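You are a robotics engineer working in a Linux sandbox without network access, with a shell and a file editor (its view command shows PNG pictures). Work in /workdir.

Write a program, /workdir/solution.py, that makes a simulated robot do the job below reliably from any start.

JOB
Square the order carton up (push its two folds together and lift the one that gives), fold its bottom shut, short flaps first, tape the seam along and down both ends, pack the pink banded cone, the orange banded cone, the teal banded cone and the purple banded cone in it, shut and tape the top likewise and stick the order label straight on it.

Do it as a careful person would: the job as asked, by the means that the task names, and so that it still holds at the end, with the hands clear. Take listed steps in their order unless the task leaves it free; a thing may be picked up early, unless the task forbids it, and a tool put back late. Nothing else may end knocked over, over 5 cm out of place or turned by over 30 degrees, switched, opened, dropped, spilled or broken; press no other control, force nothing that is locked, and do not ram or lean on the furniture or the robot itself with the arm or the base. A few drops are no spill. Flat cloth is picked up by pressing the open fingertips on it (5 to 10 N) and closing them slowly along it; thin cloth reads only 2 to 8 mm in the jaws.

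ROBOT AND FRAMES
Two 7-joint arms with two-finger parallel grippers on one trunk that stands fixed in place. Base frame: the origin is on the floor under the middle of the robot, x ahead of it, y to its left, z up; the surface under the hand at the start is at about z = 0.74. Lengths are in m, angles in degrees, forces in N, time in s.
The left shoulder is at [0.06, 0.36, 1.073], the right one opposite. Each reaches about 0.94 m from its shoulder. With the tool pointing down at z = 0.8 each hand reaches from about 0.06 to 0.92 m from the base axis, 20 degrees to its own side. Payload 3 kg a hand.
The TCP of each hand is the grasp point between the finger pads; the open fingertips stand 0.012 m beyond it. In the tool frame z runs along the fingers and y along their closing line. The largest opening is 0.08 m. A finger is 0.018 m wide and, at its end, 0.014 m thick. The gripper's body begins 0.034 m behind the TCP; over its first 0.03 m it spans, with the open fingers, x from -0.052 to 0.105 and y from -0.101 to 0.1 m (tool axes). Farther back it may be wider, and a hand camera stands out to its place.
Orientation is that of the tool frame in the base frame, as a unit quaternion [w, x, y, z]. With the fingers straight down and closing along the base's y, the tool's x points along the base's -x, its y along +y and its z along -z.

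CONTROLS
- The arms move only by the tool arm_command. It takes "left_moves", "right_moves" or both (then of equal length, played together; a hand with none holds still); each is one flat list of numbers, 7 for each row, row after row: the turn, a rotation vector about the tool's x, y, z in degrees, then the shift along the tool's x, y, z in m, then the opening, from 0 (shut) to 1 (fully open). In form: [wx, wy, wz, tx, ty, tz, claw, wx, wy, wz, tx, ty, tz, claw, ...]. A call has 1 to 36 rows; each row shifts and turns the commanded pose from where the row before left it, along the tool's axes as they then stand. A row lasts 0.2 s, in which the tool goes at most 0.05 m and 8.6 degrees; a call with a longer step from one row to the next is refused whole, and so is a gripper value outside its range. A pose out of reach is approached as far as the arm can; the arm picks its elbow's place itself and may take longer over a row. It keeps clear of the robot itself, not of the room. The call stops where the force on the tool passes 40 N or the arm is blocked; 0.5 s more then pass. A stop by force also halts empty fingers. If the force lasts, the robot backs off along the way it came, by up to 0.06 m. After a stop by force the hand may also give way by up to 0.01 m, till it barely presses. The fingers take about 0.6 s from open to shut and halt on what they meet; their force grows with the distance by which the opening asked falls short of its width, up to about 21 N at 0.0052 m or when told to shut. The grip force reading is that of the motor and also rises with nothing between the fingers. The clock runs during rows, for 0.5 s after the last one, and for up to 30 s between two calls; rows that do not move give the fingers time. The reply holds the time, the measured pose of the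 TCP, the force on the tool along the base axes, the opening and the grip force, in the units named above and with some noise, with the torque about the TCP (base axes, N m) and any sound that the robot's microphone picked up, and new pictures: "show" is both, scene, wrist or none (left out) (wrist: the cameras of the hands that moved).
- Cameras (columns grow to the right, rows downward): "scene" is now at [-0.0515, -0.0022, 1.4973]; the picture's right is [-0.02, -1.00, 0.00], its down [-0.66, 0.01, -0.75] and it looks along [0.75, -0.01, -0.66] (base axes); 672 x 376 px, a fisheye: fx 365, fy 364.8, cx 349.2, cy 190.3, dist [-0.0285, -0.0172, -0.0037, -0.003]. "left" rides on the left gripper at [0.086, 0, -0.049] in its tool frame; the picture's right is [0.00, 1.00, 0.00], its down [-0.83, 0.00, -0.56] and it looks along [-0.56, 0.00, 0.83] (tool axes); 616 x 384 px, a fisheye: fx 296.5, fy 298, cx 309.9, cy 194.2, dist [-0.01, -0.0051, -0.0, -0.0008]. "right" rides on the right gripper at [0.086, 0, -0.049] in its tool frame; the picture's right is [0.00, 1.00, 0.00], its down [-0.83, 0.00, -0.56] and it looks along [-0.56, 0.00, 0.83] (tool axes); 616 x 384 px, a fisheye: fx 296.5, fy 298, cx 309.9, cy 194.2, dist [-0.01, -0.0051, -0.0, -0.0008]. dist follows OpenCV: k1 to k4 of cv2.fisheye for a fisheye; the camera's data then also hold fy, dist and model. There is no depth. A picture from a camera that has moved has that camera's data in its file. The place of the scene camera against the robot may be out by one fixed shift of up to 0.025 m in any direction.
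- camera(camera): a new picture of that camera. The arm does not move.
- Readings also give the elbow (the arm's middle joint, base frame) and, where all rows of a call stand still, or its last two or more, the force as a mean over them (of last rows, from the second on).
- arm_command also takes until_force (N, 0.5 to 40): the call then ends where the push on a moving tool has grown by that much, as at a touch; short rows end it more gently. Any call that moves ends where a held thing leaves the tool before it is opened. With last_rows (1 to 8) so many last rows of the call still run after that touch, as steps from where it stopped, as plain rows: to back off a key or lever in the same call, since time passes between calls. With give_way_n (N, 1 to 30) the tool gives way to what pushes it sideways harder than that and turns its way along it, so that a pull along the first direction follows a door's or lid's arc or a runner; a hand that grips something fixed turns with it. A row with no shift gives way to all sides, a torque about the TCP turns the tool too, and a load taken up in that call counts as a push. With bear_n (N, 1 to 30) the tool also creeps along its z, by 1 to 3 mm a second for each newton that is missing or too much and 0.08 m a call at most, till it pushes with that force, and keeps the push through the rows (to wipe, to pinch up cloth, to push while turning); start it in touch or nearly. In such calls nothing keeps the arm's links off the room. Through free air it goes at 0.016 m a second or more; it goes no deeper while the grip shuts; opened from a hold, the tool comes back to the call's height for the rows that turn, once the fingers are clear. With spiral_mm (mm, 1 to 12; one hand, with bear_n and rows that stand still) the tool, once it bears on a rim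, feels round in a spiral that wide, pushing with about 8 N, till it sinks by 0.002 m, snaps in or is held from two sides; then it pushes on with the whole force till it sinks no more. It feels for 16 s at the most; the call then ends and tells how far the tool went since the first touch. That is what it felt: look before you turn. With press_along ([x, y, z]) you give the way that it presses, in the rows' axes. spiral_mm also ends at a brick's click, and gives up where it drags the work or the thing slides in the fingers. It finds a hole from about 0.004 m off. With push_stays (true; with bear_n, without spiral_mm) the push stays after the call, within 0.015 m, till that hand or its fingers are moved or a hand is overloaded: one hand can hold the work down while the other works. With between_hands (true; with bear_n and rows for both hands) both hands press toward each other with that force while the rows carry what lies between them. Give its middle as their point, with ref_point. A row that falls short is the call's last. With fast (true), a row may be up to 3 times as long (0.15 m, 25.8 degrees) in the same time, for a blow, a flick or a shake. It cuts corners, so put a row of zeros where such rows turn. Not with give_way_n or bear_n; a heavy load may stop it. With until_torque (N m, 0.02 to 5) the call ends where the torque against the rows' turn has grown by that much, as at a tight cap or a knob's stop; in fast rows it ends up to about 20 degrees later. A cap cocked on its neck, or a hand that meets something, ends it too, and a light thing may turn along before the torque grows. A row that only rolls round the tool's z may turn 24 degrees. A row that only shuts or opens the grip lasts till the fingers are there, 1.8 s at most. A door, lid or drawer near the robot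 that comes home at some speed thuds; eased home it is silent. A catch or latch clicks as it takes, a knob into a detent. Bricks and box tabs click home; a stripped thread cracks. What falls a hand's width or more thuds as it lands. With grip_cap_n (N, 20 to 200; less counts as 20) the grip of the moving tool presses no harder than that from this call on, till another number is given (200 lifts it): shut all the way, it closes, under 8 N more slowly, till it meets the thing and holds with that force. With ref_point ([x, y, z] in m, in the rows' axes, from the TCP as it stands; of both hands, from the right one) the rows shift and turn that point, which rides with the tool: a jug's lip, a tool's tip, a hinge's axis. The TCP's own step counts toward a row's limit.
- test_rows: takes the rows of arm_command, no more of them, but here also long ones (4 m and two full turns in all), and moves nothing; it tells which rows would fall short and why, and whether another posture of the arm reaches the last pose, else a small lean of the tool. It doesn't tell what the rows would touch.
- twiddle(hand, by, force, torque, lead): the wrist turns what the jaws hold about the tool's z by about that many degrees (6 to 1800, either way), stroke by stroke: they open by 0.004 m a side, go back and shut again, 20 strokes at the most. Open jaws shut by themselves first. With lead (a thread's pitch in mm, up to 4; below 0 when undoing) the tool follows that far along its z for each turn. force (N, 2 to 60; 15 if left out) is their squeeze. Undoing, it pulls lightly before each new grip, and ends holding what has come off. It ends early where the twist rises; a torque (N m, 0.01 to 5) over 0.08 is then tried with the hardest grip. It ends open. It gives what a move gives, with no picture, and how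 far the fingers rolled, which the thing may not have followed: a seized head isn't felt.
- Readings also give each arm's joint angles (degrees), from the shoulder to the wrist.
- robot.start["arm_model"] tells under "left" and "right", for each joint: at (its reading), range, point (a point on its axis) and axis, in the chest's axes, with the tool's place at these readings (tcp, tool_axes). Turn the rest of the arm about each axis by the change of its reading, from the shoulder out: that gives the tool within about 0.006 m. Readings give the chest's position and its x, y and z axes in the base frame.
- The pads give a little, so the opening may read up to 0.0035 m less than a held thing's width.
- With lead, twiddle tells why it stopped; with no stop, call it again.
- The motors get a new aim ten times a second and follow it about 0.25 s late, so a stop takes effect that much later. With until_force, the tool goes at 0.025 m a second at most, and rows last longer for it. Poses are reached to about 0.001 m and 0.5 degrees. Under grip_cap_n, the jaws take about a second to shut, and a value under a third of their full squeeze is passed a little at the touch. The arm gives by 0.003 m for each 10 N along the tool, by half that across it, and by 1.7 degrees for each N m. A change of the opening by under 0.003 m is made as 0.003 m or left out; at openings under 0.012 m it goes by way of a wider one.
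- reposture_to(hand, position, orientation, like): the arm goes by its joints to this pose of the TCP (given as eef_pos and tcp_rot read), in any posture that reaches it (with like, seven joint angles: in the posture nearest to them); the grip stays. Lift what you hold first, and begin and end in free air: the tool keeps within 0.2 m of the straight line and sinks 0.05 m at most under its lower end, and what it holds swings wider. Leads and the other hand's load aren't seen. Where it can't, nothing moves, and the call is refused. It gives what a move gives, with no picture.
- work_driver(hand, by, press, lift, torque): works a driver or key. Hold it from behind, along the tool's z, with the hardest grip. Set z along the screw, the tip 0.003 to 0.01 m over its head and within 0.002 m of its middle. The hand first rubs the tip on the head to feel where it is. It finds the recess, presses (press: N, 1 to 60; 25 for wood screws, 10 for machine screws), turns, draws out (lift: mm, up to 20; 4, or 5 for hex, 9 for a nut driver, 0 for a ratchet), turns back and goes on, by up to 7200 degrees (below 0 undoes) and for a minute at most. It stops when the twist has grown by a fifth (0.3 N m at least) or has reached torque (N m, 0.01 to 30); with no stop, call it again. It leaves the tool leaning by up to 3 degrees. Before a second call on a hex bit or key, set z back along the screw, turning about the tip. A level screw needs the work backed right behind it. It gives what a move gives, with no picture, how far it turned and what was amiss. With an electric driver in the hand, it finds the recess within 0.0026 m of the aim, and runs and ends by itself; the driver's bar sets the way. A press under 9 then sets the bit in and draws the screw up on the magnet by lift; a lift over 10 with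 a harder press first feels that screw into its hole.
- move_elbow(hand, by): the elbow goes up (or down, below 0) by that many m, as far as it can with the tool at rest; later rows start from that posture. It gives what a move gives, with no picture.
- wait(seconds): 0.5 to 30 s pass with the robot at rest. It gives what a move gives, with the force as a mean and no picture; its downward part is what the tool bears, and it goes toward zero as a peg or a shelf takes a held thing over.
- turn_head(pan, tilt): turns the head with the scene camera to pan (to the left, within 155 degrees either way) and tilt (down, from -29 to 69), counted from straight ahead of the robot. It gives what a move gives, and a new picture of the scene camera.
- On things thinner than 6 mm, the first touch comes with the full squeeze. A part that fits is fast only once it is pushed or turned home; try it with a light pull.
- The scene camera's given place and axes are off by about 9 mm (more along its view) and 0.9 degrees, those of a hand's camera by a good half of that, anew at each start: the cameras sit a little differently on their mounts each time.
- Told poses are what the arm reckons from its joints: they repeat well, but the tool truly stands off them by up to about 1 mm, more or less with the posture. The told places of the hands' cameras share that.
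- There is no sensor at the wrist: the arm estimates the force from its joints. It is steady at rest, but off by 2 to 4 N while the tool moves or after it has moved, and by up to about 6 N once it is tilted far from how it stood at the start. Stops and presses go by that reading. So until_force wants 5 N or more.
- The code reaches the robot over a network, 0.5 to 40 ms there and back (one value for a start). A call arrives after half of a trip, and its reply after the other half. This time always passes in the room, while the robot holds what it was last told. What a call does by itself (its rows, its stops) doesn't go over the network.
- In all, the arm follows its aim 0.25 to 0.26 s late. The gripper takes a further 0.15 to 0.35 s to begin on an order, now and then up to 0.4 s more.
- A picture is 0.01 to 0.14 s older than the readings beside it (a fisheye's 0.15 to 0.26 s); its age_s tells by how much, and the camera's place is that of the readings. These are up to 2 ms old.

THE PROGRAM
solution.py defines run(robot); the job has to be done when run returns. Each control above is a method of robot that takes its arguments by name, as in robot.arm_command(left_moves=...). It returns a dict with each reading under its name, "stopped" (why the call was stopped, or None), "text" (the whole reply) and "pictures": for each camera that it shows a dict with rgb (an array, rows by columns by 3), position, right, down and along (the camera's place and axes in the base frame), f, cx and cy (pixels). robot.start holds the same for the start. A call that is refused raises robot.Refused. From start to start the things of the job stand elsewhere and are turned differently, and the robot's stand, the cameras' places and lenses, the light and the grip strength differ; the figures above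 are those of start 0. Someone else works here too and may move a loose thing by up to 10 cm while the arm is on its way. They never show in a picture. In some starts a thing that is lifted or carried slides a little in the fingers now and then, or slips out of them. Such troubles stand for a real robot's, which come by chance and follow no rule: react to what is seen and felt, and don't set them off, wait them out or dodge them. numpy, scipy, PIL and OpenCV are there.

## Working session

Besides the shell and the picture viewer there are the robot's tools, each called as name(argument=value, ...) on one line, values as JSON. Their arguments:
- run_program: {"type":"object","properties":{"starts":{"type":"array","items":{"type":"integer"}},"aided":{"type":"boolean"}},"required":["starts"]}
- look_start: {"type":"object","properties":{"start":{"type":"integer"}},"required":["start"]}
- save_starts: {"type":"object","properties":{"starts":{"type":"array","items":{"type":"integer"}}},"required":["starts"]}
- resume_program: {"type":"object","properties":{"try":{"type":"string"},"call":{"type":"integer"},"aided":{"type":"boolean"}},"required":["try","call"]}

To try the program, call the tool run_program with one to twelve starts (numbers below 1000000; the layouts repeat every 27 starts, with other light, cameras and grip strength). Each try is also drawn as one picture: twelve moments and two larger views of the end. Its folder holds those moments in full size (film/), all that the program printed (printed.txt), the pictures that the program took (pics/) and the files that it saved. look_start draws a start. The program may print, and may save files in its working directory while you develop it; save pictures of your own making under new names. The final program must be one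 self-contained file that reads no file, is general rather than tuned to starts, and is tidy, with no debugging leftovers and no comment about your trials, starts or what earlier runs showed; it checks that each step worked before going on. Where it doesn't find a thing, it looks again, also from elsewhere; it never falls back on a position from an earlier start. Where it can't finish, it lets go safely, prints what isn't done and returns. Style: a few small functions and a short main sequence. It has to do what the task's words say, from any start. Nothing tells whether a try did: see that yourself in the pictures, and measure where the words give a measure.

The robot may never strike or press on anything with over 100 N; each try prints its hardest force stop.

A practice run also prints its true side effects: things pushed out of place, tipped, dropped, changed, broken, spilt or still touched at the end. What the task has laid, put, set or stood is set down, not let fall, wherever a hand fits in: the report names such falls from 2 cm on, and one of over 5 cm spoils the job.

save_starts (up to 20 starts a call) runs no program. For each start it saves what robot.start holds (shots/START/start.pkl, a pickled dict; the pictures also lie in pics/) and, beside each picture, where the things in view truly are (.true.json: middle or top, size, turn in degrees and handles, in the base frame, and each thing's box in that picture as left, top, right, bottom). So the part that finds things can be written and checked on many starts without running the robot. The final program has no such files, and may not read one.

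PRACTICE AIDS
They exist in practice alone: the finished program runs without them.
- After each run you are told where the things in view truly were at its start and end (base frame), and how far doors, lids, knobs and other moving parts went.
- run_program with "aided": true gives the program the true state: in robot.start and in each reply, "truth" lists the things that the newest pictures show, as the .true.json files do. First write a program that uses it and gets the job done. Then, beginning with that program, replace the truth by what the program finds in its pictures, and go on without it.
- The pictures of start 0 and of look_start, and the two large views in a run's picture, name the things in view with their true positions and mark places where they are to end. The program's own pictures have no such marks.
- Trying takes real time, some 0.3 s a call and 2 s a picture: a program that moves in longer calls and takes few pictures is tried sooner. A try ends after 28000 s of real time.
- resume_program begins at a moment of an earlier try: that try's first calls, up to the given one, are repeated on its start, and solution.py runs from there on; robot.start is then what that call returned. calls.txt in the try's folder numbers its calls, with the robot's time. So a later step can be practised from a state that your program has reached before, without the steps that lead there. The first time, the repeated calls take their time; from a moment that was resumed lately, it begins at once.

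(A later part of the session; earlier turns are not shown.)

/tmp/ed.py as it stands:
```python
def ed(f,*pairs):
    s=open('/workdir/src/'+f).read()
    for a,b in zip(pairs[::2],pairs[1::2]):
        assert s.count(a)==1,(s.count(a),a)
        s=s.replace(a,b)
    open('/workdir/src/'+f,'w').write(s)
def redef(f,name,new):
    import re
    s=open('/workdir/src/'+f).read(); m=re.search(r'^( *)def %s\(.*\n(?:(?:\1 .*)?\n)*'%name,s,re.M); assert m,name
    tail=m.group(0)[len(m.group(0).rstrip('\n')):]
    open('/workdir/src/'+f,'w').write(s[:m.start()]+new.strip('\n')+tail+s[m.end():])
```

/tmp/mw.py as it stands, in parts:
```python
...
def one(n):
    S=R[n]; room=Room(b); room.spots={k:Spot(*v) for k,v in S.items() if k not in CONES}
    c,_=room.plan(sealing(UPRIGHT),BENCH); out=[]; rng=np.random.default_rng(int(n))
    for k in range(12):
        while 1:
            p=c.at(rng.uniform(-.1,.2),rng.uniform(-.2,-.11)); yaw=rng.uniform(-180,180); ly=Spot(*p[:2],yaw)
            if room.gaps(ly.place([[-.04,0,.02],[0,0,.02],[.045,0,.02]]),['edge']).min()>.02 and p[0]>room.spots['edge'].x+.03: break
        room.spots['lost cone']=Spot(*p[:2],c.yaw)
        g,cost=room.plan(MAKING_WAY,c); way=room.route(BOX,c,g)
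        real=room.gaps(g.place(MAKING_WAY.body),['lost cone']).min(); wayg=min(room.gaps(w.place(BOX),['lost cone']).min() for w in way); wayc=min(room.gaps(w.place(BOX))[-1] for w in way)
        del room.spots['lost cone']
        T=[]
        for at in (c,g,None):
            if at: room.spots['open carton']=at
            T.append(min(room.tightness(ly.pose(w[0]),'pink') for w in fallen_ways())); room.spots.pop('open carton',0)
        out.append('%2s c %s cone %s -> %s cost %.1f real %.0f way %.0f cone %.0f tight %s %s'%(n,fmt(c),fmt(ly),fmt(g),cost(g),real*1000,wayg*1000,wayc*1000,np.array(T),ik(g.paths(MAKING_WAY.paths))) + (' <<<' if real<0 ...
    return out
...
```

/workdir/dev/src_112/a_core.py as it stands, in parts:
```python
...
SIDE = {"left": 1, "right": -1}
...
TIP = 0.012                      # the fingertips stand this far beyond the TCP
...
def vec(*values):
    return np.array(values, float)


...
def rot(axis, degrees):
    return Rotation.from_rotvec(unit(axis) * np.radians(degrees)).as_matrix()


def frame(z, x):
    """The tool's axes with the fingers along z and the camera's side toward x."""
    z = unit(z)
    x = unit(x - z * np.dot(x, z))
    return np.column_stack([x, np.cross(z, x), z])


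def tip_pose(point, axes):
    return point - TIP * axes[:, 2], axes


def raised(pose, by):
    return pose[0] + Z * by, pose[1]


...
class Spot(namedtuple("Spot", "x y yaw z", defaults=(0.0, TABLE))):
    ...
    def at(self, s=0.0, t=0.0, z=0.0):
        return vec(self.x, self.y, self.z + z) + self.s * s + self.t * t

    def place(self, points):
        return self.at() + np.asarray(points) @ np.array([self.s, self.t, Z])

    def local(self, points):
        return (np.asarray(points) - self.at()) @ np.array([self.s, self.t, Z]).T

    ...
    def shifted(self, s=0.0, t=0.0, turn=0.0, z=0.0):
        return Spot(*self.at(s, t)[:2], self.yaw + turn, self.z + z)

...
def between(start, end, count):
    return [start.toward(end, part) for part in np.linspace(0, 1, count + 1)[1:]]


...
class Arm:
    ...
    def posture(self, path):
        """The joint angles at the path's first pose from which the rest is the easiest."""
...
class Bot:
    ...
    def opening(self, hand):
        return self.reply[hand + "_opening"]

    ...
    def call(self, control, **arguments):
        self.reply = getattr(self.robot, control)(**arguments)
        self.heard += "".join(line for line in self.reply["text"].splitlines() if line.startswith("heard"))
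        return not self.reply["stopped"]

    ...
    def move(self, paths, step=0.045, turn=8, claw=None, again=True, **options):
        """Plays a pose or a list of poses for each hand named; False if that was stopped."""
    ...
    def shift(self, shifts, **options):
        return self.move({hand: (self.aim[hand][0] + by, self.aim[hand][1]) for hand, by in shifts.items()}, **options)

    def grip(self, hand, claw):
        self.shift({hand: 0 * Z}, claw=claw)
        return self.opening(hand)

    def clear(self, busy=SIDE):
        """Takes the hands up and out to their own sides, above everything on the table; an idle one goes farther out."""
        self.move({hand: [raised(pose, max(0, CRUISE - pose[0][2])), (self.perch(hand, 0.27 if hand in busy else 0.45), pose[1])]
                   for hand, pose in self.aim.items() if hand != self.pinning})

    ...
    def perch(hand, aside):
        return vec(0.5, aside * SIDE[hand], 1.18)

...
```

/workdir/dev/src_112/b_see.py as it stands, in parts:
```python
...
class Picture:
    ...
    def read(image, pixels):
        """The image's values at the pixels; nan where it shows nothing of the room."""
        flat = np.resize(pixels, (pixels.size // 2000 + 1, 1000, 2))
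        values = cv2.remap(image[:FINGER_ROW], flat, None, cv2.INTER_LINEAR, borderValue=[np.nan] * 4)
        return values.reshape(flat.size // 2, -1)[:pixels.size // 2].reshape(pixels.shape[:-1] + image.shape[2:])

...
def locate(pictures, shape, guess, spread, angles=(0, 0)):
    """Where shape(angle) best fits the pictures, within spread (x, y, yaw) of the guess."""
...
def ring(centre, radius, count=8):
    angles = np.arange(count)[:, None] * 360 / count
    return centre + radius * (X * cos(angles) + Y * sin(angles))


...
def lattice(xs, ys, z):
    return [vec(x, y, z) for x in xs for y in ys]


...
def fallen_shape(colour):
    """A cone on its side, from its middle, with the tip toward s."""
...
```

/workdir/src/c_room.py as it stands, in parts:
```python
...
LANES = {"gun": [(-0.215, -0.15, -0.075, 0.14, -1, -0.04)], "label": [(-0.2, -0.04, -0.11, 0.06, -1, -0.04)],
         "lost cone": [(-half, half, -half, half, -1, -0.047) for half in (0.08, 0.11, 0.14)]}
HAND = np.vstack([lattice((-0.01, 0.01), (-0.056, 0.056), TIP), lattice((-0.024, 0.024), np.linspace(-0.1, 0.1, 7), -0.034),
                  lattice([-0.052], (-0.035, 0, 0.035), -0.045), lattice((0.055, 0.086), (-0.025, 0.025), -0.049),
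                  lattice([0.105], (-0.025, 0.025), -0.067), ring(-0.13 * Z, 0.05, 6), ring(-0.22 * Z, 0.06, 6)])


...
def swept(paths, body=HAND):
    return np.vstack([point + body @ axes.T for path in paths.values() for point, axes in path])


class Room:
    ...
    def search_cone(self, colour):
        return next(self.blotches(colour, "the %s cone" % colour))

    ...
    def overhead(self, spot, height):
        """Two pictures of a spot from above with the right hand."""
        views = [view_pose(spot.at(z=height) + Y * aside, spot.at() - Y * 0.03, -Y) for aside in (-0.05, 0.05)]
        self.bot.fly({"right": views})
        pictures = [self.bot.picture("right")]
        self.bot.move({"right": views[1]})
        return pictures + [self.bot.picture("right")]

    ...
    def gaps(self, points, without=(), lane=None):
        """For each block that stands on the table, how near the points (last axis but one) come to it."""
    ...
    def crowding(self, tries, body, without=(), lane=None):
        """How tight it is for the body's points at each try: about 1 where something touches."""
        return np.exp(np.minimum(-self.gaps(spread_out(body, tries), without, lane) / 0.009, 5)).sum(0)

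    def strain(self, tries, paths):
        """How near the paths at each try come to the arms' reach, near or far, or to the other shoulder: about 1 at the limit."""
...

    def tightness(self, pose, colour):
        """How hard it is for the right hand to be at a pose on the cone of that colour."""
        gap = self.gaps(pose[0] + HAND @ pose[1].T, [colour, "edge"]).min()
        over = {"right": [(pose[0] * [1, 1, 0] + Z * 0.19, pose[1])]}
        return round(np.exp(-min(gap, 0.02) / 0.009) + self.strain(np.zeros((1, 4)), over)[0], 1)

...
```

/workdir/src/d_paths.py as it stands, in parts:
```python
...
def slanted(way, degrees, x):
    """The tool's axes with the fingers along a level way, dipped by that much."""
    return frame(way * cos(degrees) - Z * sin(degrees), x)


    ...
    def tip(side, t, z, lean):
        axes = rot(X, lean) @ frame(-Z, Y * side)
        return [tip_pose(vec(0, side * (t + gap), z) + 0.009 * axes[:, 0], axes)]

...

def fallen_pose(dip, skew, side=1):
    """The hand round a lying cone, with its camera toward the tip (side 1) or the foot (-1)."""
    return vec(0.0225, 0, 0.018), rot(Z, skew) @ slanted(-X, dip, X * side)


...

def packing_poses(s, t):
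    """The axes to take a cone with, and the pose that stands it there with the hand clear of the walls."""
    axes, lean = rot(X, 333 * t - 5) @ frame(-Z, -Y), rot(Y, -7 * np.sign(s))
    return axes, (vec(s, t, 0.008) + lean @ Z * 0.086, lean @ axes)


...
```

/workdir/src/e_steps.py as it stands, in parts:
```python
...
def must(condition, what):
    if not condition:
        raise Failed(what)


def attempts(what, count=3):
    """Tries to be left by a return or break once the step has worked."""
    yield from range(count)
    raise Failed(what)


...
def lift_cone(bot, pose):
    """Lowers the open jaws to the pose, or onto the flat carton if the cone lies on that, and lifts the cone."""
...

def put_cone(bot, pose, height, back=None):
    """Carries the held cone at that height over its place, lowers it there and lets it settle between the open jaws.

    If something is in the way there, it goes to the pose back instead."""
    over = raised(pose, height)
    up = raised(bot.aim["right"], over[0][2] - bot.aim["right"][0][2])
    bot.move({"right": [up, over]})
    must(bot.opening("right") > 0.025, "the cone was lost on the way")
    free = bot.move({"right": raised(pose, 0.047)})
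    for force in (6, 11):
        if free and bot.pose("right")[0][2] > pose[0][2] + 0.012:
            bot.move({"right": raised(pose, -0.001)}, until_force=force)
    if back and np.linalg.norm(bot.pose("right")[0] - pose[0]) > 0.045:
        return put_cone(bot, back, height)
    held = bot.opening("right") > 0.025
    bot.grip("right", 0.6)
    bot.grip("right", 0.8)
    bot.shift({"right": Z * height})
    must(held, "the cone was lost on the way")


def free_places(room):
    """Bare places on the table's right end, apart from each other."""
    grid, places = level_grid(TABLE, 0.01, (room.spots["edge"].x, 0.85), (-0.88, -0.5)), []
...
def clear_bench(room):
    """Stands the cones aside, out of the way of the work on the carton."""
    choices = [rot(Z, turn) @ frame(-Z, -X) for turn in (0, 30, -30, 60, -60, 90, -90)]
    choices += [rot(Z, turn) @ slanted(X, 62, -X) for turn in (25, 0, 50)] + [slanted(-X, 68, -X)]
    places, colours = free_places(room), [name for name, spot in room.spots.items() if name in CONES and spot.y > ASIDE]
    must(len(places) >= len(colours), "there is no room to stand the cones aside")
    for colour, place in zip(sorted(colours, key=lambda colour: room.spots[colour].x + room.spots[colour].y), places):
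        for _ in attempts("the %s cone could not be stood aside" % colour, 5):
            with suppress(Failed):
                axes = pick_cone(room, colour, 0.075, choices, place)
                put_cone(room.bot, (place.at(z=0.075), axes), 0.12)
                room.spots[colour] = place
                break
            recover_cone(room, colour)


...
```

```bash
cd /workdir && for r in 114_start4057; do echo == $r; sed -n '/===== pack/,/===== top/p' runs/$r/log.txt | grep -E "bring|carry|plan|AGAIN|STOP|heard|SHORT|DROP|MOVED|fit" | cut -c1-200; done; for r in 114_start4055 114_start4054; do echo == $r; sed -n '/===== pack/,/===== top/p' runs/$r/log.txt | grep -E "fit bring|/carry|plan|AGAIN|SHORT|DROP|fit.*recover_cone|lift_cone.*STOP" | cut -c1-150; done
```

```text
== 114_start4057
  fit pick_cone/approach [52] pink 693,-701,0.0 a0 c0.77 s0.67 guess 694,-700,0.0
DROPPED pink 589,20,19.7 [ 0.6649 -0.1175  1.044 ]
  MOVED pack/overhead pink banded cone [ 694. -701.  787.    0.    0.] [ 662. -141.  758.    0.   95.]
  fit bring/look [61, 62] card 588,22,20.2 a-49 c1.00 s0.53 guess 589,20,19.7 true 589,21,20.4 btf=-48 bw=88 ftf=-48 ltf=-24 lw=92 rtf=-24 rw=92
  plan regain_cone/bring 610,82,16.3 cost 0.22 here 1.61
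[461 827] bring/carry | r 630,-90,900 e1,0,0 a0 F0,-2,2 o56 
[462 828] bring/carry | r 630,-90,900 e0,0,0 a0 F0,-2,2 o3 
[463 831] bring/carry | r 643,-33,920 e0,0,0 a0 F-1,-3,0 o3 
[464 833] bring/carry | r 644,-33,901 e1,0,1 a0 F-2,-2,4 o3 
[465 834] bring/carry | r 644,-33,901 e0,0,0 a0 F-2,-1,4 o40 
[466 835] bring/carry | r 652,-62,926 e0,0,0 a0 F-2,-1,2 o40 
  fit bring/look [63, 64] card 610,82,16.3 a-49 c0.99 s0.54 guess 610,82,16.3 true 610,82,16.3 btf=-48 bw=88 ftf=-48 ltf=-24 lw=92 rtf=-24 rw=92
  plan regain_cone/bring 610,82,16.3 cost 0.09 here 0.09
  fit regain_cone/recover_cone [71, 72] pink white 664,-143,132.5 a0 c0.99 s0.69 guess 680,-160,0.0
[506 892] recover_cone/lift_cone | r 650,-128,800 e1,-2,42 a2 F-1,-3,5 o68 !q24,37,-2,110,-8,31,77 STOP stopped in row 2 (right hand): the force on the tool changed by as muc
AGAIN the pink cone could not be stood up again
  fit regain_cone/recover_cone [79, 80] pink white 664,-143,132.5 a0 c0.99 s0.70 guess 680,-160,0.0
  MOVED bring/look pink banded cone [ 662. -141.  758.    0.   95.] [ 532. -794.  787.   -0.    0.]
  fit bring/look [81, 82] card 608,74,18.0 a-25 c0.83 s0.30 guess 610,82,16.3 true 607,72,18.1 btf=-63 fbf=90 ftf=-48 lbf=90 ltf=-24 lw=92 rbf=90 rtf=-24 rw=92
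  fit bring/look [81, 82, 83, 84] card 625,29,17.6 a-62 c0.96 s0.31 guess 610,82,16.3 true 607,72,18.1 btf=-63 fbf=90 ftf=-48 lbf=90 ltf=-24 lw=92 rbf=90 rtf=-24 rw=92
  fit bring/look [81, 82, 83, 84, 85, 86] card 624,29,18.0 a-62 c0.96 s0.29 guess 610,82,16.3 true 589,125,18.1 bbf=90 btf=-63 fbf=90 ftf=-48 lbf=90 ltf=-24 lw=92 rbf=90 rtf=-24 rw=92
  File "solution.py", line 1259, in bring
== 114_start4055
DROPPED pink 508,-31,8.9 [ 0.543  -0.1979  1.044 ]
  fit bring/look [57, 58] card 508,-31,9.0 a-49 c1.00 s0.57 guess 508,-31,8.9 true 508,-31,9.2 btf=-48 bw=88 ftf=-48 ltf=-25 lw=92 rtf=-24 rw=92
  plan regain_cone/bring 517,53,8.9 cost 0.19 here 2.43
[424 724] bring/carry | r 526,-149,900 e0,1,0 a0 F-2,1,3 o56 
[425 725] bring/carry | r 526,-149,900 e0,0,0 a0 F-2,2,3 o3 
[426 728] bring/carry | r 536,-66,920 e0,0,-1 a0 F-1,1,-1 o3 
[427 729] bring/carry | r 536,-66,900 e0,0,0 a0 F-2,1,3 o3 
[428 730] bring/carry | r 536,-66,900 e0,0,0 a0 F-1,1,2 o40 
[429 731] bring/carry | r 540,-96,926 e0,-1,0 a0 F-2,1,1 o40 
  fit bring/look [59, 60] card 517,52,9.2 a-49 c1.00 s0.58 guess 517,53,8.9 true 518,52,9.2 btf=-49 bw=88 ftf=-48 ltf=-25 lw=92 rtf=-24 rw=92
  plan regain_cone/bring 517,53,8.9 cost 0.03 here 0.03
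  fit regain_cone/recover_cone [67, 68] pink white 620,-183,10.6 a0 c0.98 s0.70 guess 600,-190,0.0
[469 783] recover_cone/lift_cone | r 642,-179,763 e1,0,5 a0 F0,0,3 o68 STOP stopped in row 2 (right hand): the force on the tool changed by as muc
AGAIN the pink cone could not be stood up again
  SHORT overhead/fly right  row 10 (row 10: the arm is stretched; short by 0.012 m and 0.0 degrees)
  SHORT overhead/fly right  row 1 (row 1: the arm is stretched; short by 0.032 m and 0.0 degrees)
  fit regain_cone/recover_cone [75, 76] pink white 630,-829,73.7 a0 c0.96 s0.71 guess 630,-790,0.0
  SHORT fly/clear right  row 1 (row 1: the arm is stretched; short by 0.006 m and 0.0 degrees)
  fit bring/look [77, 78] card 517,52,9.1 a-49 c1.00 s0.58 guess 517,52,9.2 true 518,52,9.2 btf=-49 bw=88 ftf=-48 ltf=-25 lw=92 rtf=-24 rw=92
  plan regain_cone/bring 529,16,15.2 cost 0.13 here 0.96
[539 903] bring/carry | r 536,-66,900 e0,0,0 a0 F-1,2,1 o56 
[540 904] bring/carry | r 536,-66,900 e0,0,0 a0 F-1,2,1 o3 
[541 906] bring/carry | r 561,-99,921 e0,1,0 a0 F0,2,0 o3 
[542 908] bring/carry | r 561,-99,901 e0,1,0 a0 F0,2,1 o3 
[543 909] bring/carry | r 561,-99,901 e0,1,0 a0 F0,2,1 o40 
[544 910] bring/carry | r 568,-128,927 e0,1,0 a0 F-1,2,2 o40 
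  fit bring/look [79, 80] card 529,16,15.0 a-49 c1.00 s0.58 guess 529,16,15.2 true 530,17,15.0 btf=-49 bw=88 ftf=-48 ltf=-25 lw=92 rtf=-24 rw=92
  plan regain_cone/bring 529,16,15.2 cost 0.05 here 0.05
AGAIN the pink cone could not be packed
DROPPED orange 529,16,15.0 [ 0.6082 -0.1577  1.044 ]
  fit bring/look [93, 94] card 529,16,15.0 a-49 c0.99 s0.57 guess 529,16,15.0 true 530,17,15.0 btf=-49 bw=88 ftf=-48 ltf=-25 lw=92 rtf=-24 rw=92
  plan regain_cone/bring 524,76,14.3 cost 0.15 here 1.55
[628 1046] bring/carry | r 560,-100,901 e0,-1,0 a0 F-1,2,2 o56 
[629 1048] bring/carry | r 560,-99,900 e0,0,0 a0 F-1,2,2 o3 
[630 1050] bring/carry | r 554,-41,921 e0,0,1 a0 F0,1,2 o3 
[631 1052] bring/carry | r 554,-41,901 e0,-1,0 a0 F-2,2,2 o3 
[632 1053] bring/carry | r 553,-40,901 e-1,0,0 a0 F-2,2,2 o40 
[633 1054] bring/carry | r 560,-69,927 e-1,0,0 a0 F-1,2,1 o40 
  fit bring/look [95, 96] card 525,76,14.1 a-49 c1.00 s0.57 guess 524,76,14.3 true 526,76,13.9 btf=-49 bw=88 ftf=-48 ltf=-25 lw=92 rtf=-24 rw=92
  plan regain_cone/bring 525,76,14.1 cost 0.03 here 0.03
  fit regain_cone/recover_cone [103, 104] orange white 537,-183,-161.2 a0 c0.88 s0.72 guess 510,-190,0.0
  fit bring/look [105, 106] card 524,76,14.2 a-49 c1.00 s0.57 guess 525,76,14.1 true 526,76,13.9 btf=-49 bw=88 ftf=-48 ltf=-25 lw=92 rtf=-24 rw=92
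  plan regain_cone/bring 531,19,15.7 cost 0.17 here 1.07
[696 1149] bring/carry | r 554,-41,901 e0,0,0 a0 F-2,2,2 o56 
[697 1150] bring/carry | r 554,-41,900 e0,0,0 a0 F-2,2,2 o3 
[698 1153] bring/carry | r 564,-97,920 e0,-1,0 a0 F-1,2,0 o3 
[699 1154] bring/carry | r 564,-97,901 e0,0,0 a0 F-1,1,3 o3 
[700 1156] bring/carry | r 564,-97,901 e0,0,0 a0 F-1,2,2 o40 
[701 1157] bring/carry | r 572,-125,927 e0,0,0 a0 F-1,2,1 o40 
  fit bring/look [107, 108] card 531,18,15.6 a-49 c1.00 s0.58 guess 531,19,15.7 true 532,19,15.7 btf=-49 bw=88 ftf=-48 ltf=-25 lw=92 rtf=-24 rw=92
  plan regain_cone/bring 531,18,15.7 cost 0.05 here 0.05
AGAIN the orange cone could not be packed
DROPPED teal 531,18,15.6 [ 0.6226 -0.146   1.044 ]
  fit bring/look [121, 122] card 532,18,15.4 a-49 c0.99 s0.58 guess 531,18,15.6 true 532,19,15.7 btf=-49 bw=88 ftf=-48 ltf=-25 lw=92 rtf=-24 rw=92
  plan regain_cone/bring 525,124,15.5 cost 0.24 here 3.38
[785 1288] bring/carry | r 564,-97,900 e0,1,0 a0 F-1,2,1 o56 
[786 1289] bring/carry | r 564,-97,900 e0,0,0 a0 F-1,2,1 o3 
[787 1292] bring/carry | r 557,9,920 e0,0,0 a0 F-1,2,1 o3 
[788 1293] bring/carry | r 558,8,901 e1,-1,0 a0 F-1,1,1 o3 
[789 1294] bring/carry | r 556,8,900 e0,0,0 a0 F-1,2,1 o40 
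[790 1295] bring/carry | r 565,-20,926 e0,0,0 a0 F-1,2,2 o40 
  fit bring/look [123, 124] card 526,123,15.2 a-49 c1.00 s0.58 guess 525,124,15.5 true 527,124,15.2 btf=-49 bw=88 ftf=-48 ltf=-25 lw=92 rtf=-24 rw=92
  plan regain_cone/bring 526,125,15.2 cost 0.03 here 0.03
  fit regain_cone/recover_cone [131, 132] teal white 674,-89,47.1 a0 c0.94 s0.76 guess 660,-100,0.0
[830 1351] recover_cone/lift_cone | r 690,-73,826 e1,-1,68 a0 F0,1,0 o68 !q-110,-72,118,78,42,71,100 STOP stopped in row 1 (right hand): the force on 
AGAIN the teal cone could not be stood up again
  fit regain_cone/recover_cone [139, 140] teal white 674,-89,47.1 a0 c0.93 s0.76 guess 660,-100,0.0
[864 1400] recover_cone/lift_cone | r 690,-72,826 e1,0,68 a0 F0,1,0 o68 !q30,49,-2,79,-19,64,-50 STOP stopped in row 1 (right hand): the force on the 
AGAIN the teal cone could not be stood up again
  fit regain_cone/recover_cone [147, 148] teal white 674,-89,47.1 a0 c0.97 s0.76 guess 660,-100,0.0
[898 1450] recover_cone/lift_cone | r 690,-73,827 e1,0,69 a0 F-2,1,1 o68 !q26,44,-1,90,-5,48,-60 STOP stopped in row 1 (right hand): the force on the 
AGAIN the teal cone could not be stood up again
  fit regain_cone/recover_cone [155, 156] teal white 674,-89,47.2 a0 c0.97 s0.76 guess 660,-100,0.0
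[932 1499] recover_cone/lift_cone | r 690,-72,827 e1,0,69 a0 F-1,1,2 o68 !q-119,-56,135,88,39,56,96 STOP stopped in row 1 (right hand): the force on t
AGAIN the teal cone could not be stood up again
  fit regain_cone/recover_cone [163, 164] teal white 674,-89,47.0 a0 c0.91 s0.76 guess 660,-100,0.0
[966 1549] recover_cone/lift_cone | r 690,-72,828 e1,0,70 a0 F-1,2,1 o68 !q22,41,2,96,13,39,104 STOP stopped in row 1 (right hand): the force on the t
AGAIN the teal cone could not be stood up again
  fit regain_cone/recover_cone [171, 172] teal white 674,-89,47.1 a0 c0.97 s0.76 guess 660,-100,0.0
[1000 1602] recover_cone/lift_cone | r 689,-73,830 e0,-1,72 a0 F1,0,1 o68 !q26,54,0,68,-7,76,-198 STOP stopped in row 1 (right hand): the force on the
== 114_start4054
DROPPED pink 499,-6,8.7 [ 0.5388 -0.1775  1.044 ]
  fit bring/look [63, 64] card 499,-6,8.8 a-49 c0.96 s0.58 guess 499,-6,8.7 true 499,-6,9.2 btf=-48 bw=88 ftf=-49 ltf=-23 lw=92 rtf=-26 rw=92
  plan regain_cone/bring 513,84,8.7 cost 0.22 here 2.70
[443 749] bring/carry | r 518,-125,900 e0,0,0 a0 F0,-2,0 o56 
[444 751] bring/carry | r 518,-125,901 e0,0,0 a0 F-1,-2,1 o3 
[445 753] bring/carry | r 531,-34,921 e0,1,0 a0 F-2,-4,-2 o3 
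[446 755] bring/carry | r 532,-34,901 e1,1,1 a0 F-2,-3,1 o3 
[447 756] bring/carry | r 531,-34,900 e0,1,0 a0 F-1,-2,-1 o40 
[448 757] bring/carry | r 535,-64,926 e0,1,0 a0 F1,-2,-2 o40 
  fit bring/look [65, 66] card 513,84,8.5 a-49 c1.00 s0.58 guess 513,84,8.7 true 513,85,9.2 btf=-49 bw=88 ftf=-49 ltf=-23 lw=92 rtf=-26 rw=92
  plan regain_cone/bring 514,85,8.5 cost 0.03 here 0.03
  fit regain_cone/recover_cone [73, 74] pink white 613,-152,16.1 a0 c0.80 s0.67 guess 600,-160,0.0
  fit bring/look [75, 76] card 514,84,8.4 a-49 c0.95 s0.59 guess 513,84,8.5 true 513,85,9.2 btf=-49 bw=88 ftf=-49 ltf=-23 lw=92 rtf=-26 rw=92
  plan regain_cone/bring 519,2,14.3 cost 0.26 here 7.04
[511 865] bring/carry | r 531,-35,900 e0,0,0 a0 F0,-2,0 o56 
[512 866] bring/carry | r 531,-34,901 e0,0,0 a0 F0,-1,0 o3 
[513 869] bring/carry | r 549,-115,920 e0,0,0 a0 F0,-3,-1 o3 
[514 871] bring/carry | r 549,-115,901 e0,-1,0 a0 F1,-3,0 o3 
[515 872] bring/carry | r 549,-115,900 e0,0,-1 a0 F1,-2,-1 o40 
[516 873] bring/carry | r 557,-143,927 e1,0,0 a0 F1,-1,-2 o40 
  fit bring/look [77, 78] card 520,1,13.8 a-49 c0.97 s0.57 guess 519,2,14.3 true 520,2,14.5 btf=-49 bw=88 ftf=-49 ltf=-23 lw=92 rtf=-26 rw=92
  plan regain_cone/bring 518,0,14.3 cost 0.09 here 0.10
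AGAIN the pink cone could not be packed
DROPPED orange 520,1,13.8 [ 0.6197 -0.1428  1.044 ]
  fit bring/look [91, 92] card 518,1,14.2 a-49 c0.92 s0.58 guess 520,1,13.8 true 520,2,14.5 btf=-49 bw=88 ftf=-49 ltf=-23 lw=92 rtf=-26 rw=92
  plan regain_cone/bring 516,84,13.8 cost 0.22 here 2.59
[600 1005] bring/carry | r 548,-115,901 e0,0,0 a0 F0,-3,-1 o56 
[601 1006] bring/carry | r 548,-116,901 e0,0,0 a0 F0,-2,-1 o3 
[602 1009] bring/carry | r 545,-34,920 e0,-1,0 a0 F0,-3,-2 o3 
[603 1010] bring/carry | r 545,-33,901 e0,0,1 a0 F0,-3,-1 o3 
[604 1012] bring/carry | r 545,-33,901 e0,0,0 a0 F0,-2,0 o40 
[605 1012] bring/carry | r 552,-62,926 e-1,1,0 a0 F0,-2,-1 o40 
  fit bring/look [93, 94] card 518,84,13.4 a-49 c0.90 s0.57 guess 516,84,13.8 true 519,85,13.9 btf=-49 bw=88 ftf=-49 ltf=-23 lw=92 rtf=-26 rw=92
  plan regain_cone/bring 518,85,13.4 cost 0.06 here 0.06
  fit regain_cone/recover_cone [101, 102] orange white 543,-159,-168.9 a0 c0.76 s0.70 guess 520,-170,0.0
  fit bring/look [103, 104] card 518,84,13.4 a-49 c0.90 s0.58 guess 518,84,13.4 true 519,85,13.9 btf=-49 bw=88 ftf=-49 ltf=-23 lw=92 rtf=-26 rw=92
  plan regain_cone/bring 520,2,14.6 cost 0.25 here 4.75
[668 1109] bring/carry | r 546,-33,900 e0,0,0 a0 F0,-3,-1 o56 
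[669 1110] bring/carry | r 546,-33,900 e0,0,0 a0 F0,-3,0 o3 
[670 1112] bring/carry | r 550,-114,920 e0,1,0 a0 F0,-2,-2 o3 
[671 1114] bring/carry | r 550,-114,900 e0,0,0 a0 F-1,-3,-1 o3 
[672 1115] bring/carry | r 550,-114,901 e-1,0,0 a0 F0,-2,-2 o40 
[673 1116] bring/carry | r 558,-142,926 e0,1,0 a0 F0,-2,-2 o40 
  fit bring/look [105, 106] card 520,2,14.1 a-49 c0.89 s0.57 guess 520,2,14.6 true 522,3,14.5 btf=-49 bw=88 ftf=-49 ltf=-23 lw=92 rtf=-26 rw=92
  plan regain_cone/bring 519,1,14.4 cost 0.09 here 0.09
AGAIN the orange cone could not be packed
DROPPED teal 520,2,14.1 [ 0.6145 -0.1589  1.044 ]
  fit bring/look [119, 120] card 522,2,13.8 a-49 c0.82 s0.58 guess 520,2,14.1 true 522,3,14.5 btf=-49 bw=88 ftf=-49 ltf=-23 lw=92 rtf=-26 rw=92
  plan regain_cone/bring 516,87,14.1 cost 0.24 here 2.84
[757 1246] bring/carry | r 551,-115,900 e0,0,0 a0 F0,-2,0 o56 
[758 1248] bring/carry | r 551,-115,900 e0,0,0 a0 F-1,-1,1 o3 
[759 1250] bring/carry | r 545,-29,919 e0,0,-1 a0 F0,-3,-2 o3 
[760 1252] bring/carry | r 546,-30,901 e1,0,0 a0 F1,-3,1 o3 
[761 1253] bring/carry | r 546,-30,900 e1,0,-1 a0 F0,-2,-2 o40 
[762 1254] bring/carry | r 552,-59,926 e0,0,-1 a0 F1,-2,-3 o40 
  fit bring/look [121, 122] card 515,87,14.3 a-49 c0.92 s0.58 guess 516,87,14.1 true 516,88,14.5 btf=-49 bw=88 ftf=-49 ltf=-23 lw=92 rtf=-26 rw=92
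  plan regain_cone/bring 515,87,14.1 cost 0.07 here 0.07
  fit regain_cone/recover_cone [129, 130] teal white 681,-125,28.4 a0 c0.99 s0.71 guess 670,-140,0.0
  SHORT recover_cone/fly right  row 10 (row 10: joint 2, 7 at its end (1 is at the shoulder); short by 0.003 m and 2.0 degrees)
  SHORT recover_cone/fly right  row 1 (row 1: joint 2, 7 at its end (1 is at the shoulder); short by 0.009 m and 6.0 degrees)
  SHORT recover_cone/fly right  row 1 (row 1: joint 2, 7 at its end (1 is at the shoulder); short by 0.037 m and 3.0 degrees)
  SHORT recover_cone/fly right  row 1 (row 1: joint 2, 7 at its end (1 is at the shoulder); short by 0.037 m and 3.0 degrees)
  SHORT put_cone/put_cone right  row 1 (row 1: joint 2, 7 at its end (1 is at the shoulder); short by 0.029 m and 0.0 degrees)
  SHORT put_cone/put_cone right  row 1 (row 1: joint 2, 7 at its end (1 is at the shoulder); short by 0.04 m and 3.0 degrees)
  SHORT put_cone/put_cone right  row 1 (row 1: joint 2, 7 at its end (1 is at the shoulder); short by 0.038 m and 3.0 degrees)
  SHORT put_cone/put_cone right  row 1 (row 1: joint 2, 7 at its end (1 is at the shoulder); short by 0.042 m and 3.0 degrees)
  SHORT put_cone/put_cone right  row 1 (row 1: joint 2, 7 at its end (1 is at the shoulder); short by 0.041 m and 3.0 degrees)
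  SHORT put_cone/put_cone right  row 1 (row 1: joint 2, 7 at its end (1 is at the shoulder); short by 0.041 m and 3.0 degrees)
  SHORT put_cone/put_cone right  row 1 (row 1: joint 2, 7 at its end (1 is at the shoulder); short by 0.04 m and 3.0 degrees)
  SHORT put_cone/put_cone right  row 1 (row 1: joint 2, 7 at its end (1 is at the shoulder); short by 0.04 m and 3.0 degrees)
  fit bring/look [131, 132] card 515,87,14.2 a-49 c0.88 s0.58 guess 515,87,14.3 true 516,88,14.5 btf=-49 bw=88 ftf=-49 ltf=-23 lw=92 rtf=-26 rw=92
  plan regain_cone/bring 520,2,14.7 cost 0.26 here 5.09
[833 1364] bring/carry | r 544,-30,900 e-1,-1,0 a0 F2,-2,-1 o56 
[834 1365] bring/carry | r 544,-30,900 e-1,-1,0 a0 F2,0,1 o3 
[835 1369] bring/carry | r 550,-114,920 e0,0,0 a0 F1,-3,-1 o3 
[836 1370] bring/carry | r 551,-114,901 e1,0,0 a0 F1,-4,2 o3 
[837 1371] bring/carry | r 550,-114,900 e0,0,0 a0 F1,-2,1 o40 
[838 1372] bring/carry | r 558,-143,926 e0,0,0 a0 F1,-2,-1 o40 
  fit bring/look [133, 134] card 523,3,14.1 a-49 c0.90 s0.58 guess 520,2,14.7 true 522,4,14.5 btf=-49 bw=88 ftf=-49 ltf=-23 lw=92 rtf=-26 rw=92
  plan regain_cone/bring 519,1,14.6 cost 0.10 here 0.10
AGAIN the teal cone could not be packed
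  SHORT look/fly right  row 6 (row 6: the arm is stretched; short by 0.014 m and 0.0 degrees)
  SHORT look/fly right  row 1 (row 1: the arm is stretched; short by 0.014 m and 0.0 degrees)
  fit bring/look [147, 148] card 522,2,13.9 a-49 c0.89 s0.59 guess 523,3,14.1 true 522,4,14.5 btf=-49 bw=88 ftf=-49 ltf=-23 lw=92 rtf=-26 rw=92
  plan regain_cone/bring 522,2,13.9 cost 0.01 here 0.01
  fit regain_cone/recover_cone [155, 156] teal white 536,-353,44.6 a0 c0.87 s0.73 guess 550,-330,0.0
  fit bring/look [157, 158] card 521,2,14.4 a-49 c0.86 s0.58 guess 522,2,13.9 true 522,4,14.5 btf=-49 bw=88 ftf=-49 ltf=-23 lw=92 rtf=-26 rw=92
  plan regain_cone/bring 519,2,14.6 cost 0.09 here 0.09
AGAIN the teal cone could not be packed
DROPPED purple 521,2,14.4 [ 0.5692 -0.1654  1.044 ]
  fit bring/look [171, 172] card 522,2,14.0 a-49 c0.93 s0.58 guess 521,2,14.4 true 522,4,14.5 btf=-49 bw=88 ftf=-49 ltf=-23 lw=92 rtf=-26 rw=92
  plan regain_cone/bring 519,73,12.0 cost 0.17 here 2.29
[1030 1672] bring/carry | r 552,-114,900 e0,0,0 a0 F0,-2,-1 o56 
[1031 1674] bring/carry | r 552,-114,901 e0,0,0 a0 F0,-1,0 o3 
[1032 1676] bring/carry | r 543,-44,920 e0,0,0 a0 F0,-1,-3 o3 
[1033 1678] bring/carry | r 544,-44,901 e0,0,1 a0 F2,-2,-1 o3 
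[1034 1679] bring/carry | r 544,-44,900 e0,0,0 a0 F1,-2,-2 o40 
[1035 1680] bring/carry | r 550,-73,927 e0,0,0 a0 F0,-2,-1 o40 
  fit bring/look [173, 174] card 517,73,11.8 a-49 c0.94 s0.58 guess 519,73,12.0 true 519,74,12.1 btf=-49 bw=88 ftf=-49 ltf=-23 lw=92 rtf=-26 rw=92
  plan regain_cone/bring 517,73,11.8 cost 0.03 here 0.03
  fit regain_cone/recover_cone [181, 182] purple white 495,-190,-162.8 a0 c0.87 s0.70 guess 470,-200,0.0
  fit bring/look [183, 184] card 519,73,11.7 a-49 c0.91 s0.58 guess 517,73,11.8 true 519,74,12.1 btf=-49 bw=88 ftf=-49 ltf=-23 lw=92 rtf=-26 rw=92
  plan regain_cone/bring 520,2,14.5 cost 0.23 here 4.06
[1098 1775] bring/carry | r 544,-45,900 e0,-1,0 a0 F1,-1,0 o57 
[1099 1777] bring/carry | r 543,-44,900 e0,0,0 a0 F0,-1,0 o3 
[1100 1780] bring/carry | r 550,-114,920 e0,0,0 a0 F0,-3,-2 o3 
[1101 1781] bring/carry | r 550,-114,900 e0,0,0 a0 F0,-3,0 o3 
[1102 1782] bring/carry | r 550,-114,900 e0,0,-1 a0 F0,-2,0 o40 
[1103 1783] bring/carry | r 557,-143,926 e0,0,0 a0 F0,-1,-1 o40 
  fit bring/look [185, 186] card 520,1,14.2 a-49 c0.94 s0.58 guess 520,2,14.5 true 520,3,14.5 btf=-49 bw=88 ftf=-49 ltf=-23 lw=92 rtf=-26 rw=92
  plan regain_cone/bring 519,1,14.4 cost 0.09 here 0.09
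AGAIN the purple cone could not be packed
```

```bash
cd /workdir && sed -n '/\[129, 130\]/,/\[131, 132\]/p' runs/114_start4054/log.txt | cut -c1-190 | head -40; grep -c swing runs/11[0-4]*/log.txt | grep -v ":0" | head -40 | tr '\n' ' '; grep -h "  swing\|REFUSED" runs/11[0-4]*/log.txt | cut -c1-170 | head -30
```

```text
  fit regain_cone/recover_cone [129, 130] teal white 681,-125,28.4 a0 c0.99 s0.71 guess 670,-140,0.0
[801 1312] regain_cone/recover_cone | r 702,-114,850 e0,0,2 a0 F-1,-1,2 o68 
[802 1316] recover_cone/lift_cone | r 701,-114,759 e0,0,1 a0 F-1,0,2 o68 
[803 1318] recover_cone/lift_cone | r 701,-114,758 e0,0,0 a0 F-1,0,1 o35 
[804 1319] recover_cone/lift_cone | r 701,-114,873 e0,0,0 a0 F-2,-1,0 o35 
REFUSED recover_cone/fly reposture_to it found no way there; nothing moved
  SHORT recover_cone/fly right  row 10 (row 10: joint 2, 7 at its end (1 is at the shoulder); short by 0.003 m and 2.0 degrees)
  SHORT recover_cone/fly right  row 1 (row 1: joint 2, 7 at its end (1 is at the shoulder); short by 0.009 m and 6.0 degrees)
[808 1328] recover_cone/fly | r 501,-366,1182 e1,34,2 a24 F0,-2,-2 o35 !q-100,99,119,135,-46,73,-208 
[808 1328] recover_cone/fly | r 501,-366,1182 e1,34,2 a24 F0,-2,-2 o35 !q-100,99,119,135,-46,73,-208 
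  SHORT recover_cone/fly right  row 1 (row 1: joint 2, 7 at its end (1 is at the shoulder); short by 0.037 m and 3.0 degrees)
  SHORT recover_cone/fly right  row 1 (row 1: joint 2, 7 at its end (1 is at the shoulder); short by 0.037 m and 3.0 degrees)
[810 1330] recover_cone/fly | r 504,-369,1179 e-129,231,169 a24 F-1,-3,0 o35 !q-100,99,118,135,-47,73,-208 
[810 1330] recover_cone/fly | r 504,-369,1179 e-129,231,169 a24 F-1,-3,0 o35 !q-100,99,118,135,-47,73,-208 
  SHORT put_cone/put_cone right  row 1 (row 1: joint 2, 7 at its end (1 is at the shoulder); short by 0.029 m and 0.0 degrees)
  SHORT put_cone/put_cone right  row 1 (row 1: joint 2, 7 at its end (1 is at the shoulder); short by 0.04 m and 3.0 degrees)
[812 1331] put_cone/put_cone | r 506,-370,1169 e-128,230,219 a24 F-2,-2,-1 o35 !q-101,100,117,136,-48,72,-208 
[812 1331] put_cone/put_cone | r 506,-370,1169 e-128,230,219 a24 F-2,-2,-1 o35 !q-101,100,117,136,-48,72,-208 
  SHORT put_cone/put_cone right  row 1 (row 1: joint 2, 7 at its end (1 is at the shoulder); short by 0.038 m and 3.0 degrees)
  SHORT put_cone/put_cone right  row 1 (row 1: joint 2, 7 at its end (1 is at the shoulder); short by 0.042 m and 3.0 degrees)
[814 1333] put_cone/put_cone | r 508,-372,1164 e-125,228,307 a25 F0,-3,-1 o35 !q-101,99,116,136,-47,71,-209 
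[814 1333] put_cone/put_cone | r 508,-372,1164 e-125,228,307 a25 F0,-3,-1 o35 !q-101,99,116,136,-47,71,-209 
  SHORT put_cone/put_cone right  row 1 (row 1: joint 2, 7 at its end (1 is at the shoulder); short by 0.041 m and 3.0 degrees)
  SHORT put_cone/put_cone right  row 1 (row 1: joint 2, 7 at its end (1 is at the shoulder); short by 0.041 m and 3.0 degrees)
[816 1334] put_cone/put_cone | r 511,-374,1158 e-122,226,349 a25 F-1,-3,-1 o35 !q-102,99,115,136,-48,71,-209 
[816 1334] put_cone/put_cone | r 511,-374,1158 e-122,226,349 a25 F-1,-3,-1 o35 !q-102,99,115,136,-48,71,-209 
  SHORT put_cone/put_cone right  row 1 (row 1: joint 2, 7 at its end (1 is at the shoulder); short by 0.04 m and 3.0 degrees)
  SHORT put_cone/put_cone right  row 1 (row 1: joint 2, 7 at its end (1 is at the shoulder); short by 0.04 m and 3.0 degrees)
[818 1336] put_cone/put_cone | r 513,-376,1154 e-120,224,345 a25 F-2,-3,0 o35 !q-102,99,115,136,-48,71,-209 
[818 1336] put_cone/put_cone | r 513,-376,1154 e-120,224,345 a25 F-2,-3,0 o35 !q-102,99,115,136,-48,71,-209 
[819 1337] put_cone/put_cone | r 513,-376,1154 e0,0,0 a0 F-2,-3,1 o48  heard: thud
[820 1338] put_cone/put_cone | r 513,-376,1154 e0,0,0 a0 F-2,-3,1 o64 
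[821 1340] put_cone/put_cone | r 514,-377,1293 e1,-1,-1 a0 F-2,-4,-1 o64 
  MOVED bring/look teal banded cone [ 686. -122.  758.   -0.   95.] [ 541. -350.  758.   -0.   95.]
  fit bring/look [131, 132] card 515,87,14.2 a-49 c0.88 s0.58 guess 515,87,14.3 true 516,88,14.5 btf=-49 bw=88 ftf=-49 ltf=-23 lw=92 rtf=-26 rw=92
runs/110_start3002/log.txt:7 runs/110_start3009/log.txt:7 runs/110_start3010/log.txt:7 runs/110_start3011/log.txt:7 runs/110_start3012/log.txt:7 runs/110_start3013/log.txt:7 runs/110_start3014/log.txt:7 runs/110_start3015/log.txt:7 runs/110_start3016/log.txt:7 runs/110_start3017/log.txt:7 runs/111_start3018/log.txt:7 runs/111_start3019/log.txt:7 runs/111_start3020/log.txt:8 runs/111_start3021/log.txt:7 runs/111_start3022/log.txt:7 runs/111_start3023/log.txt:7 runs/111_start3031/log.txt:7 runs/111_start3034/log.txt:7 runs/113_start4055/log.txt:7 runs/113_start4057/log.txt:7 runs/114_start4054/log.txt:8 runs/114_start4055/log.txt:9 runs/114_start4057/log.txt:7   swing right [ 35.  -5.  44. 163. 110. 159.  82.] got [-42. -57.  70. 130.   0.  51. -30.] 
REFUSED recover_cone/fly reposture_to it found no way there; nothing moved
  swing right [  14.  -11.   -5.  113.  -12.   94. -205.] got [  48.  -14.  -35.  113.  -18.   96. -209.] 
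  swing right [ 35.  -1.   2. 103. -17.  92. 115.] got [-64. -45.  76. 102.  21.  94.  97.] 
  swing right [ 28.  -8.   4. 111.  -4.  80. 115.] got [-11. -10.  40. 111.   2.  80. 119.] 
```

```bash
cd /workdir && python3 - <<'E'
exec(open('/tmp/ed.py').read())
redef('a_core.py','fly','''
    def swing(self, hand, path):
        """Goes by the joints to the path's first pose, in a posture that suits the whole path; False if there is no way."""
        x, y, z, w = Rotation.from_matrix(path[0][1]).as_quat().tolist()
        with suppress(self.robot.Refused):
            free = self.call("reposture_to", hand=hand, position=path[0][0].tolist(), orientation=[w, x, y, z],
                             like=[float(v) for v in self.arms[hand].posture(path)])
            self.aim[hand] = path[0] if free else self.pose(hand)
            return True
        return False

    def fly(self, paths, claw=None):
        """Goes by way of the perch to the first pose of each path."""
        paths = {hand: path if isinstance(path, list) else [path] for hand, path in paths.items()}
        self.clear(paths)
        for hand, path in paths.items():
            pose = self.perch(hand, 0.27 if len(paths) > 1 else np.clip(path[0][0][1] * SIDE[hand], 0.1, 0.4)), path[0][1]
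            if not self.swing(hand, [pose] + path):
                self.swing(hand, [(pose[0], frame(-Z, -X))])
                if not self.swing(hand, [pose] + path):
                    self.move({hand: pose})
        return self.move({hand: path[0] for hand, path in paths.items()}, claw=claw)
''')
ed('c_room.py','''HAND = np.vstack([lattice((-0.01, 0.01), (-0.056, 0.056), TIP), lattice((-0.024, 0.024), np.linspace(-0.1, 0.1, 7), -0.034),
                  lattice([-0.052], (-0.035, 0, 0.035), -0.045), lattice((0.055, 0.086), (-0.025, 0.025), -0.049),
                  lattice([0.105], (-0.025, 0.025), -0.067), ring(-0.13 * Z, 0.05, 6), ring(-0.22 * Z, 0.06, 6)])
''','''PALM = np.vstack([lattice((-0.024, 0.024), np.linspace(-0.1, 0.1, 7), -0.034), lattice([-0.052], (-0.035, 0, 0.035), -0.045),
                  lattice((0.055, 0.086), (-0.025, 0.025), -0.049), lattice([0.105], (-0.025, 0.025), -0.067),
                  ring(-0.13 * Z, 0.05, 6), ring(-0.22 * Z, 0.06, 6)])
HAND, NARROW_HAND = (np.vstack([lattice((-0.01, 0.01), (-half, half), TIP), PALM]) for half in (0.056, 0.024))
''','for half in (0.08, 0.11, 0.14)]','for half in (0.09, 0.13, 0.17, 0.21)]')
redef('c_room.py','tightness','''
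    def tightness(self, pose, colour, body=HAND):
        """How hard it is for the right hand to come down to a pose on the cone of that colour."""
        gap = self.gaps(swept({"right": [raised(pose, up) for up in np.arange(0, 0.15, 0.01)]}, body), [colour, "edge"]).min()
        over = {"right": [(pose[0] * [1, 1, 0] + Z * 0.19, pose[1])]}
        return round(np.exp(-min(gap, 0.02) / 0.009) + self.strain(np.zeros((1, 4)), over)[0], 1)
''')
s=open('src/d_paths.py').read(); a=s.index('def fallen_pose'); b=s.index('def packing_poses')
open('src/d_paths.py','w').write(s[:a]+'''def fallen_pose(dip, skew=0):
    """The hand round a lying cone, leaning toward its tip."""
    return vec(0.0225, 0, 0.018), rot(Z, skew) @ slanted(-X, dip, X)


def saddle_pose(s, side):
    """The nearly shut fingertips astride a lying cone, with the camera toward its tip (side 1) or its foot (-1)."""
    return tip_pose(vec(s, 0, 0.036 - 0.19 * s), frame(-Z, X * side))


'''+s[b:])
redef('e_steps.py','put_cone','''
def put_cone(bot, pose, height, back=None):
    """Carries the held cone at that height over its place, lowers it there and lets it settle between the open jaws.

    If the hand doesn't get there, it goes to the pose back instead."""
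    over = raised(pose, height)
    up = raised(bot.aim["right"], over[0][2] - bot.aim["right"][0][2])
    bot.move({"right": [up, over]})
    must(bot.opening("right") > 0.025, "the cone was lost on the way")
    free = bot.move({"right": raised(pose, 0.047)})
    for force in (6, 11):
        if free and bot.pose("right")[0][2] > pose[0][2] + 0.012:
            bot.move({"right": raised(pose, -0.001)}, until_force=force)
    astray = back and np.linalg.norm(bot.pose("right")[0] - pose[0]) > 0.045
    if astray:
        put_cone(bot, back, height)
    must(not astray, "the cone could not be set down there")
    held = bot.opening("right") > 0.025
    bot.grip("right", 0.6)
    bot.grip("right", 0.8)
    bot.shift({"right": Z * height})
    must(held, "the cone was lost on the way")
''')
redef('e_steps.py','recover_cone','''
def drag_cone(room, colour, lying):
    """Drags a lying cone, under the fingertips, to where there is more room to take it."""
    bot, body = room.bot, np.vstack([lattice((-0.04, 0, 0.04), (-0.015, 0.015), z) for z in (-0.05, 0.02)])

    def cost(goal):
        way = room.crowding(np.array(between(lying, goal, 5)), body, [colour]).mean()
        return way + room.tightness(goal.pose(fallen_pose(70)), colour) + np.hypot(goal.x - 0.55, goal.y + 0.45)

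    goal = min((lying.shifted(s, t, turn) for s, t, _ in ring(0 * X, 0.09, 12) for turn in (0, -40, 40)), key=cost)
    seat = min((saddle_pose(s, side) for s in (-0.01, -0.027, 0.012) for side in (1, -1)),
               key=lambda seat: room.tightness(lying.pose(seat), colour, NARROW_HAND))
    bot.fly({"right": [lying.pose(raised(seat, 0.15)), lying.pose(seat), goal.pose(seat)]}, claw=0.25)
    bot.move({"right": lying.pose(raised(seat, 0.05))})
    bot.move({"right": lying.pose(raised(seat, -0.008))}, step=0.002, until_force=6)
    bot.move({"right": goal.pose((lying.local(bot.aim["right"][0]), seat[1]))}, step=0.006, turn=3)
    bot.shift({"right": Z * 0.1})


def right_cone(room, colour, lying, dip, skew):
    """Takes a lying cone from above and stands it up on a free place."""
    bot, hold, last = room.bot, fallen_pose(dip, skew), (Z * 0.07, rot(Y, -95) @ fallen_pose(dip)[1])
    ends = [place.shifted(turn=turn) for place in free_places(room)[:6] for turn in (75, 55, 95)]
    must(ends, "there is no free place")
    end = min(ends, key=lambda end: sum(room.tightness(end.shifted(s).pose(last), colour) for s in (-0.03, 0, 0.03)))
    bot.fly(lying.paths({"right": [raised(hold, 0.2), hold]}), claw=0.85)
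    bot.move({"right": lying.pose(raised(hold, 0.09))})
    lift_cone(bot, lying.pose(hold))
    bot.fly(end.paths({"right": [raised(last, 0.2), last]}))
    put_cone(bot, end.pose(last), 0.14, back=lying.pose(hold))
    room.spots[colour] = end._replace(yaw=0)


def recover_cone(room, colour):
    """Finds a cone that was lost and, if it lies on its side, stands it up again."""
    blocked = False
    for attempt in attempts("the %s cone could not be stood up again" % colour, 7):
        spot = room.spots[colour] = room.search_cone(colour)
        lying, _, cover, _ = locate(room.overhead(spot, 0.38), fallen_shape(colour), spot, (0.08, 0.08, 180))
        if cover < 0.75:
            return
        tightness = {way: room.tightness(lying.pose(fallen_pose(*way)), colour) for way in product((70, 82), (0, -25, 25))}
        way = min(tightness, key=tightness.get)
        if blocked or tightness[way] > 0.6 + 0.2 * attempt:
            blocked = False
            drag_cone(room, colour, lying)
            continue
        with suppress(Failed):
            return right_cone(room, colour, lying, *way)
        blocked = True
''')
ed('e_steps.py','put_cone(room.bot, (place.at(z=0.075), axes), 0.12)','put_cone(room.bot, (place.at(z=0.075), axes), 0.12, back=(room.spots[colour].at(z=0.075), axes))')
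E
sed -i "s/room.tightness(ly.pose(w\[0\]),'pink') for w in fallen_ways()/room.tightness(ly.pose(saddle_pose(s,d)),'pink',NARROW_HAND) for s in (-.01,-.027,.012) for d in (1,-1)/; s/for k in range(12)/for k in range(8)/" /tmp/mw.py; time python3 /tmp/mw.py; awk '{print $9}' /tmp/mw.txt | sort -n | tail -3;  awk '{print $11}' /tmp/mw.txt | sort -n | head -3; awk '{print $13}' /tmp/mw.txt | sort -n | head -3; grep -v " e0 " /tmp/mw.txt | head;  awk 'length>130 {print FILENAME": "FNR": "length}' src/[a-z]_*.py
```

```text
216
 4 c 521,3,15 cone 612,-96,-8 -> 499,107,15 cost 0.4 real 20 way 20 cone 22 tight [24.3  3.8  0.1]  r e0 m48 <<<
 7 c 590,20,20 cone 714,-62,99 -> 417,183,15 cost 2.9 real -10 way -10 cone 6 tight [22.1  0.1  0.1]  r e0 m43 <<<
 7 c 590,20,20 cone 691,-61,105 -> 410,192,15 cost 2.9 real -10 way -10 cone 2 tight [22.1  0.1  0.1]  r e0 m43 <<<
 7 c 590,20,20 cone 710,-54,-102 -> 410,191,15 cost 2.9 real -10 way -10 cone 1 tight [41.4  0.1  0.1]  r e0 m43 <<<
 9 c 551,49,16 cone 735,-20,-170 -> 380,-49,16 cost 2.8 real -10 way -10 cone 19 tight [1.4 0.2 0.2]  r e0 m20 <<<
 9 c 551,49,16 cone 711,-20,175 -> 380,218,16 cost 2.9 real -10 way -10 cone 3 tight [13.7  0.2  0.2]  r e0 m42 <<<
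 9 c 551,49,16 cone 742,-18,75 -> 380,-30,16 cost 2.8 real -10 way -10 cone 15 tight [16.7  0.1  0.1]  r e0 m20 <<<
2.9
2.9
2.9
-10
-10
-10
-10
-10
-10
real	0m58.401s
user	1m46.160s
sys	0m4.265s
```

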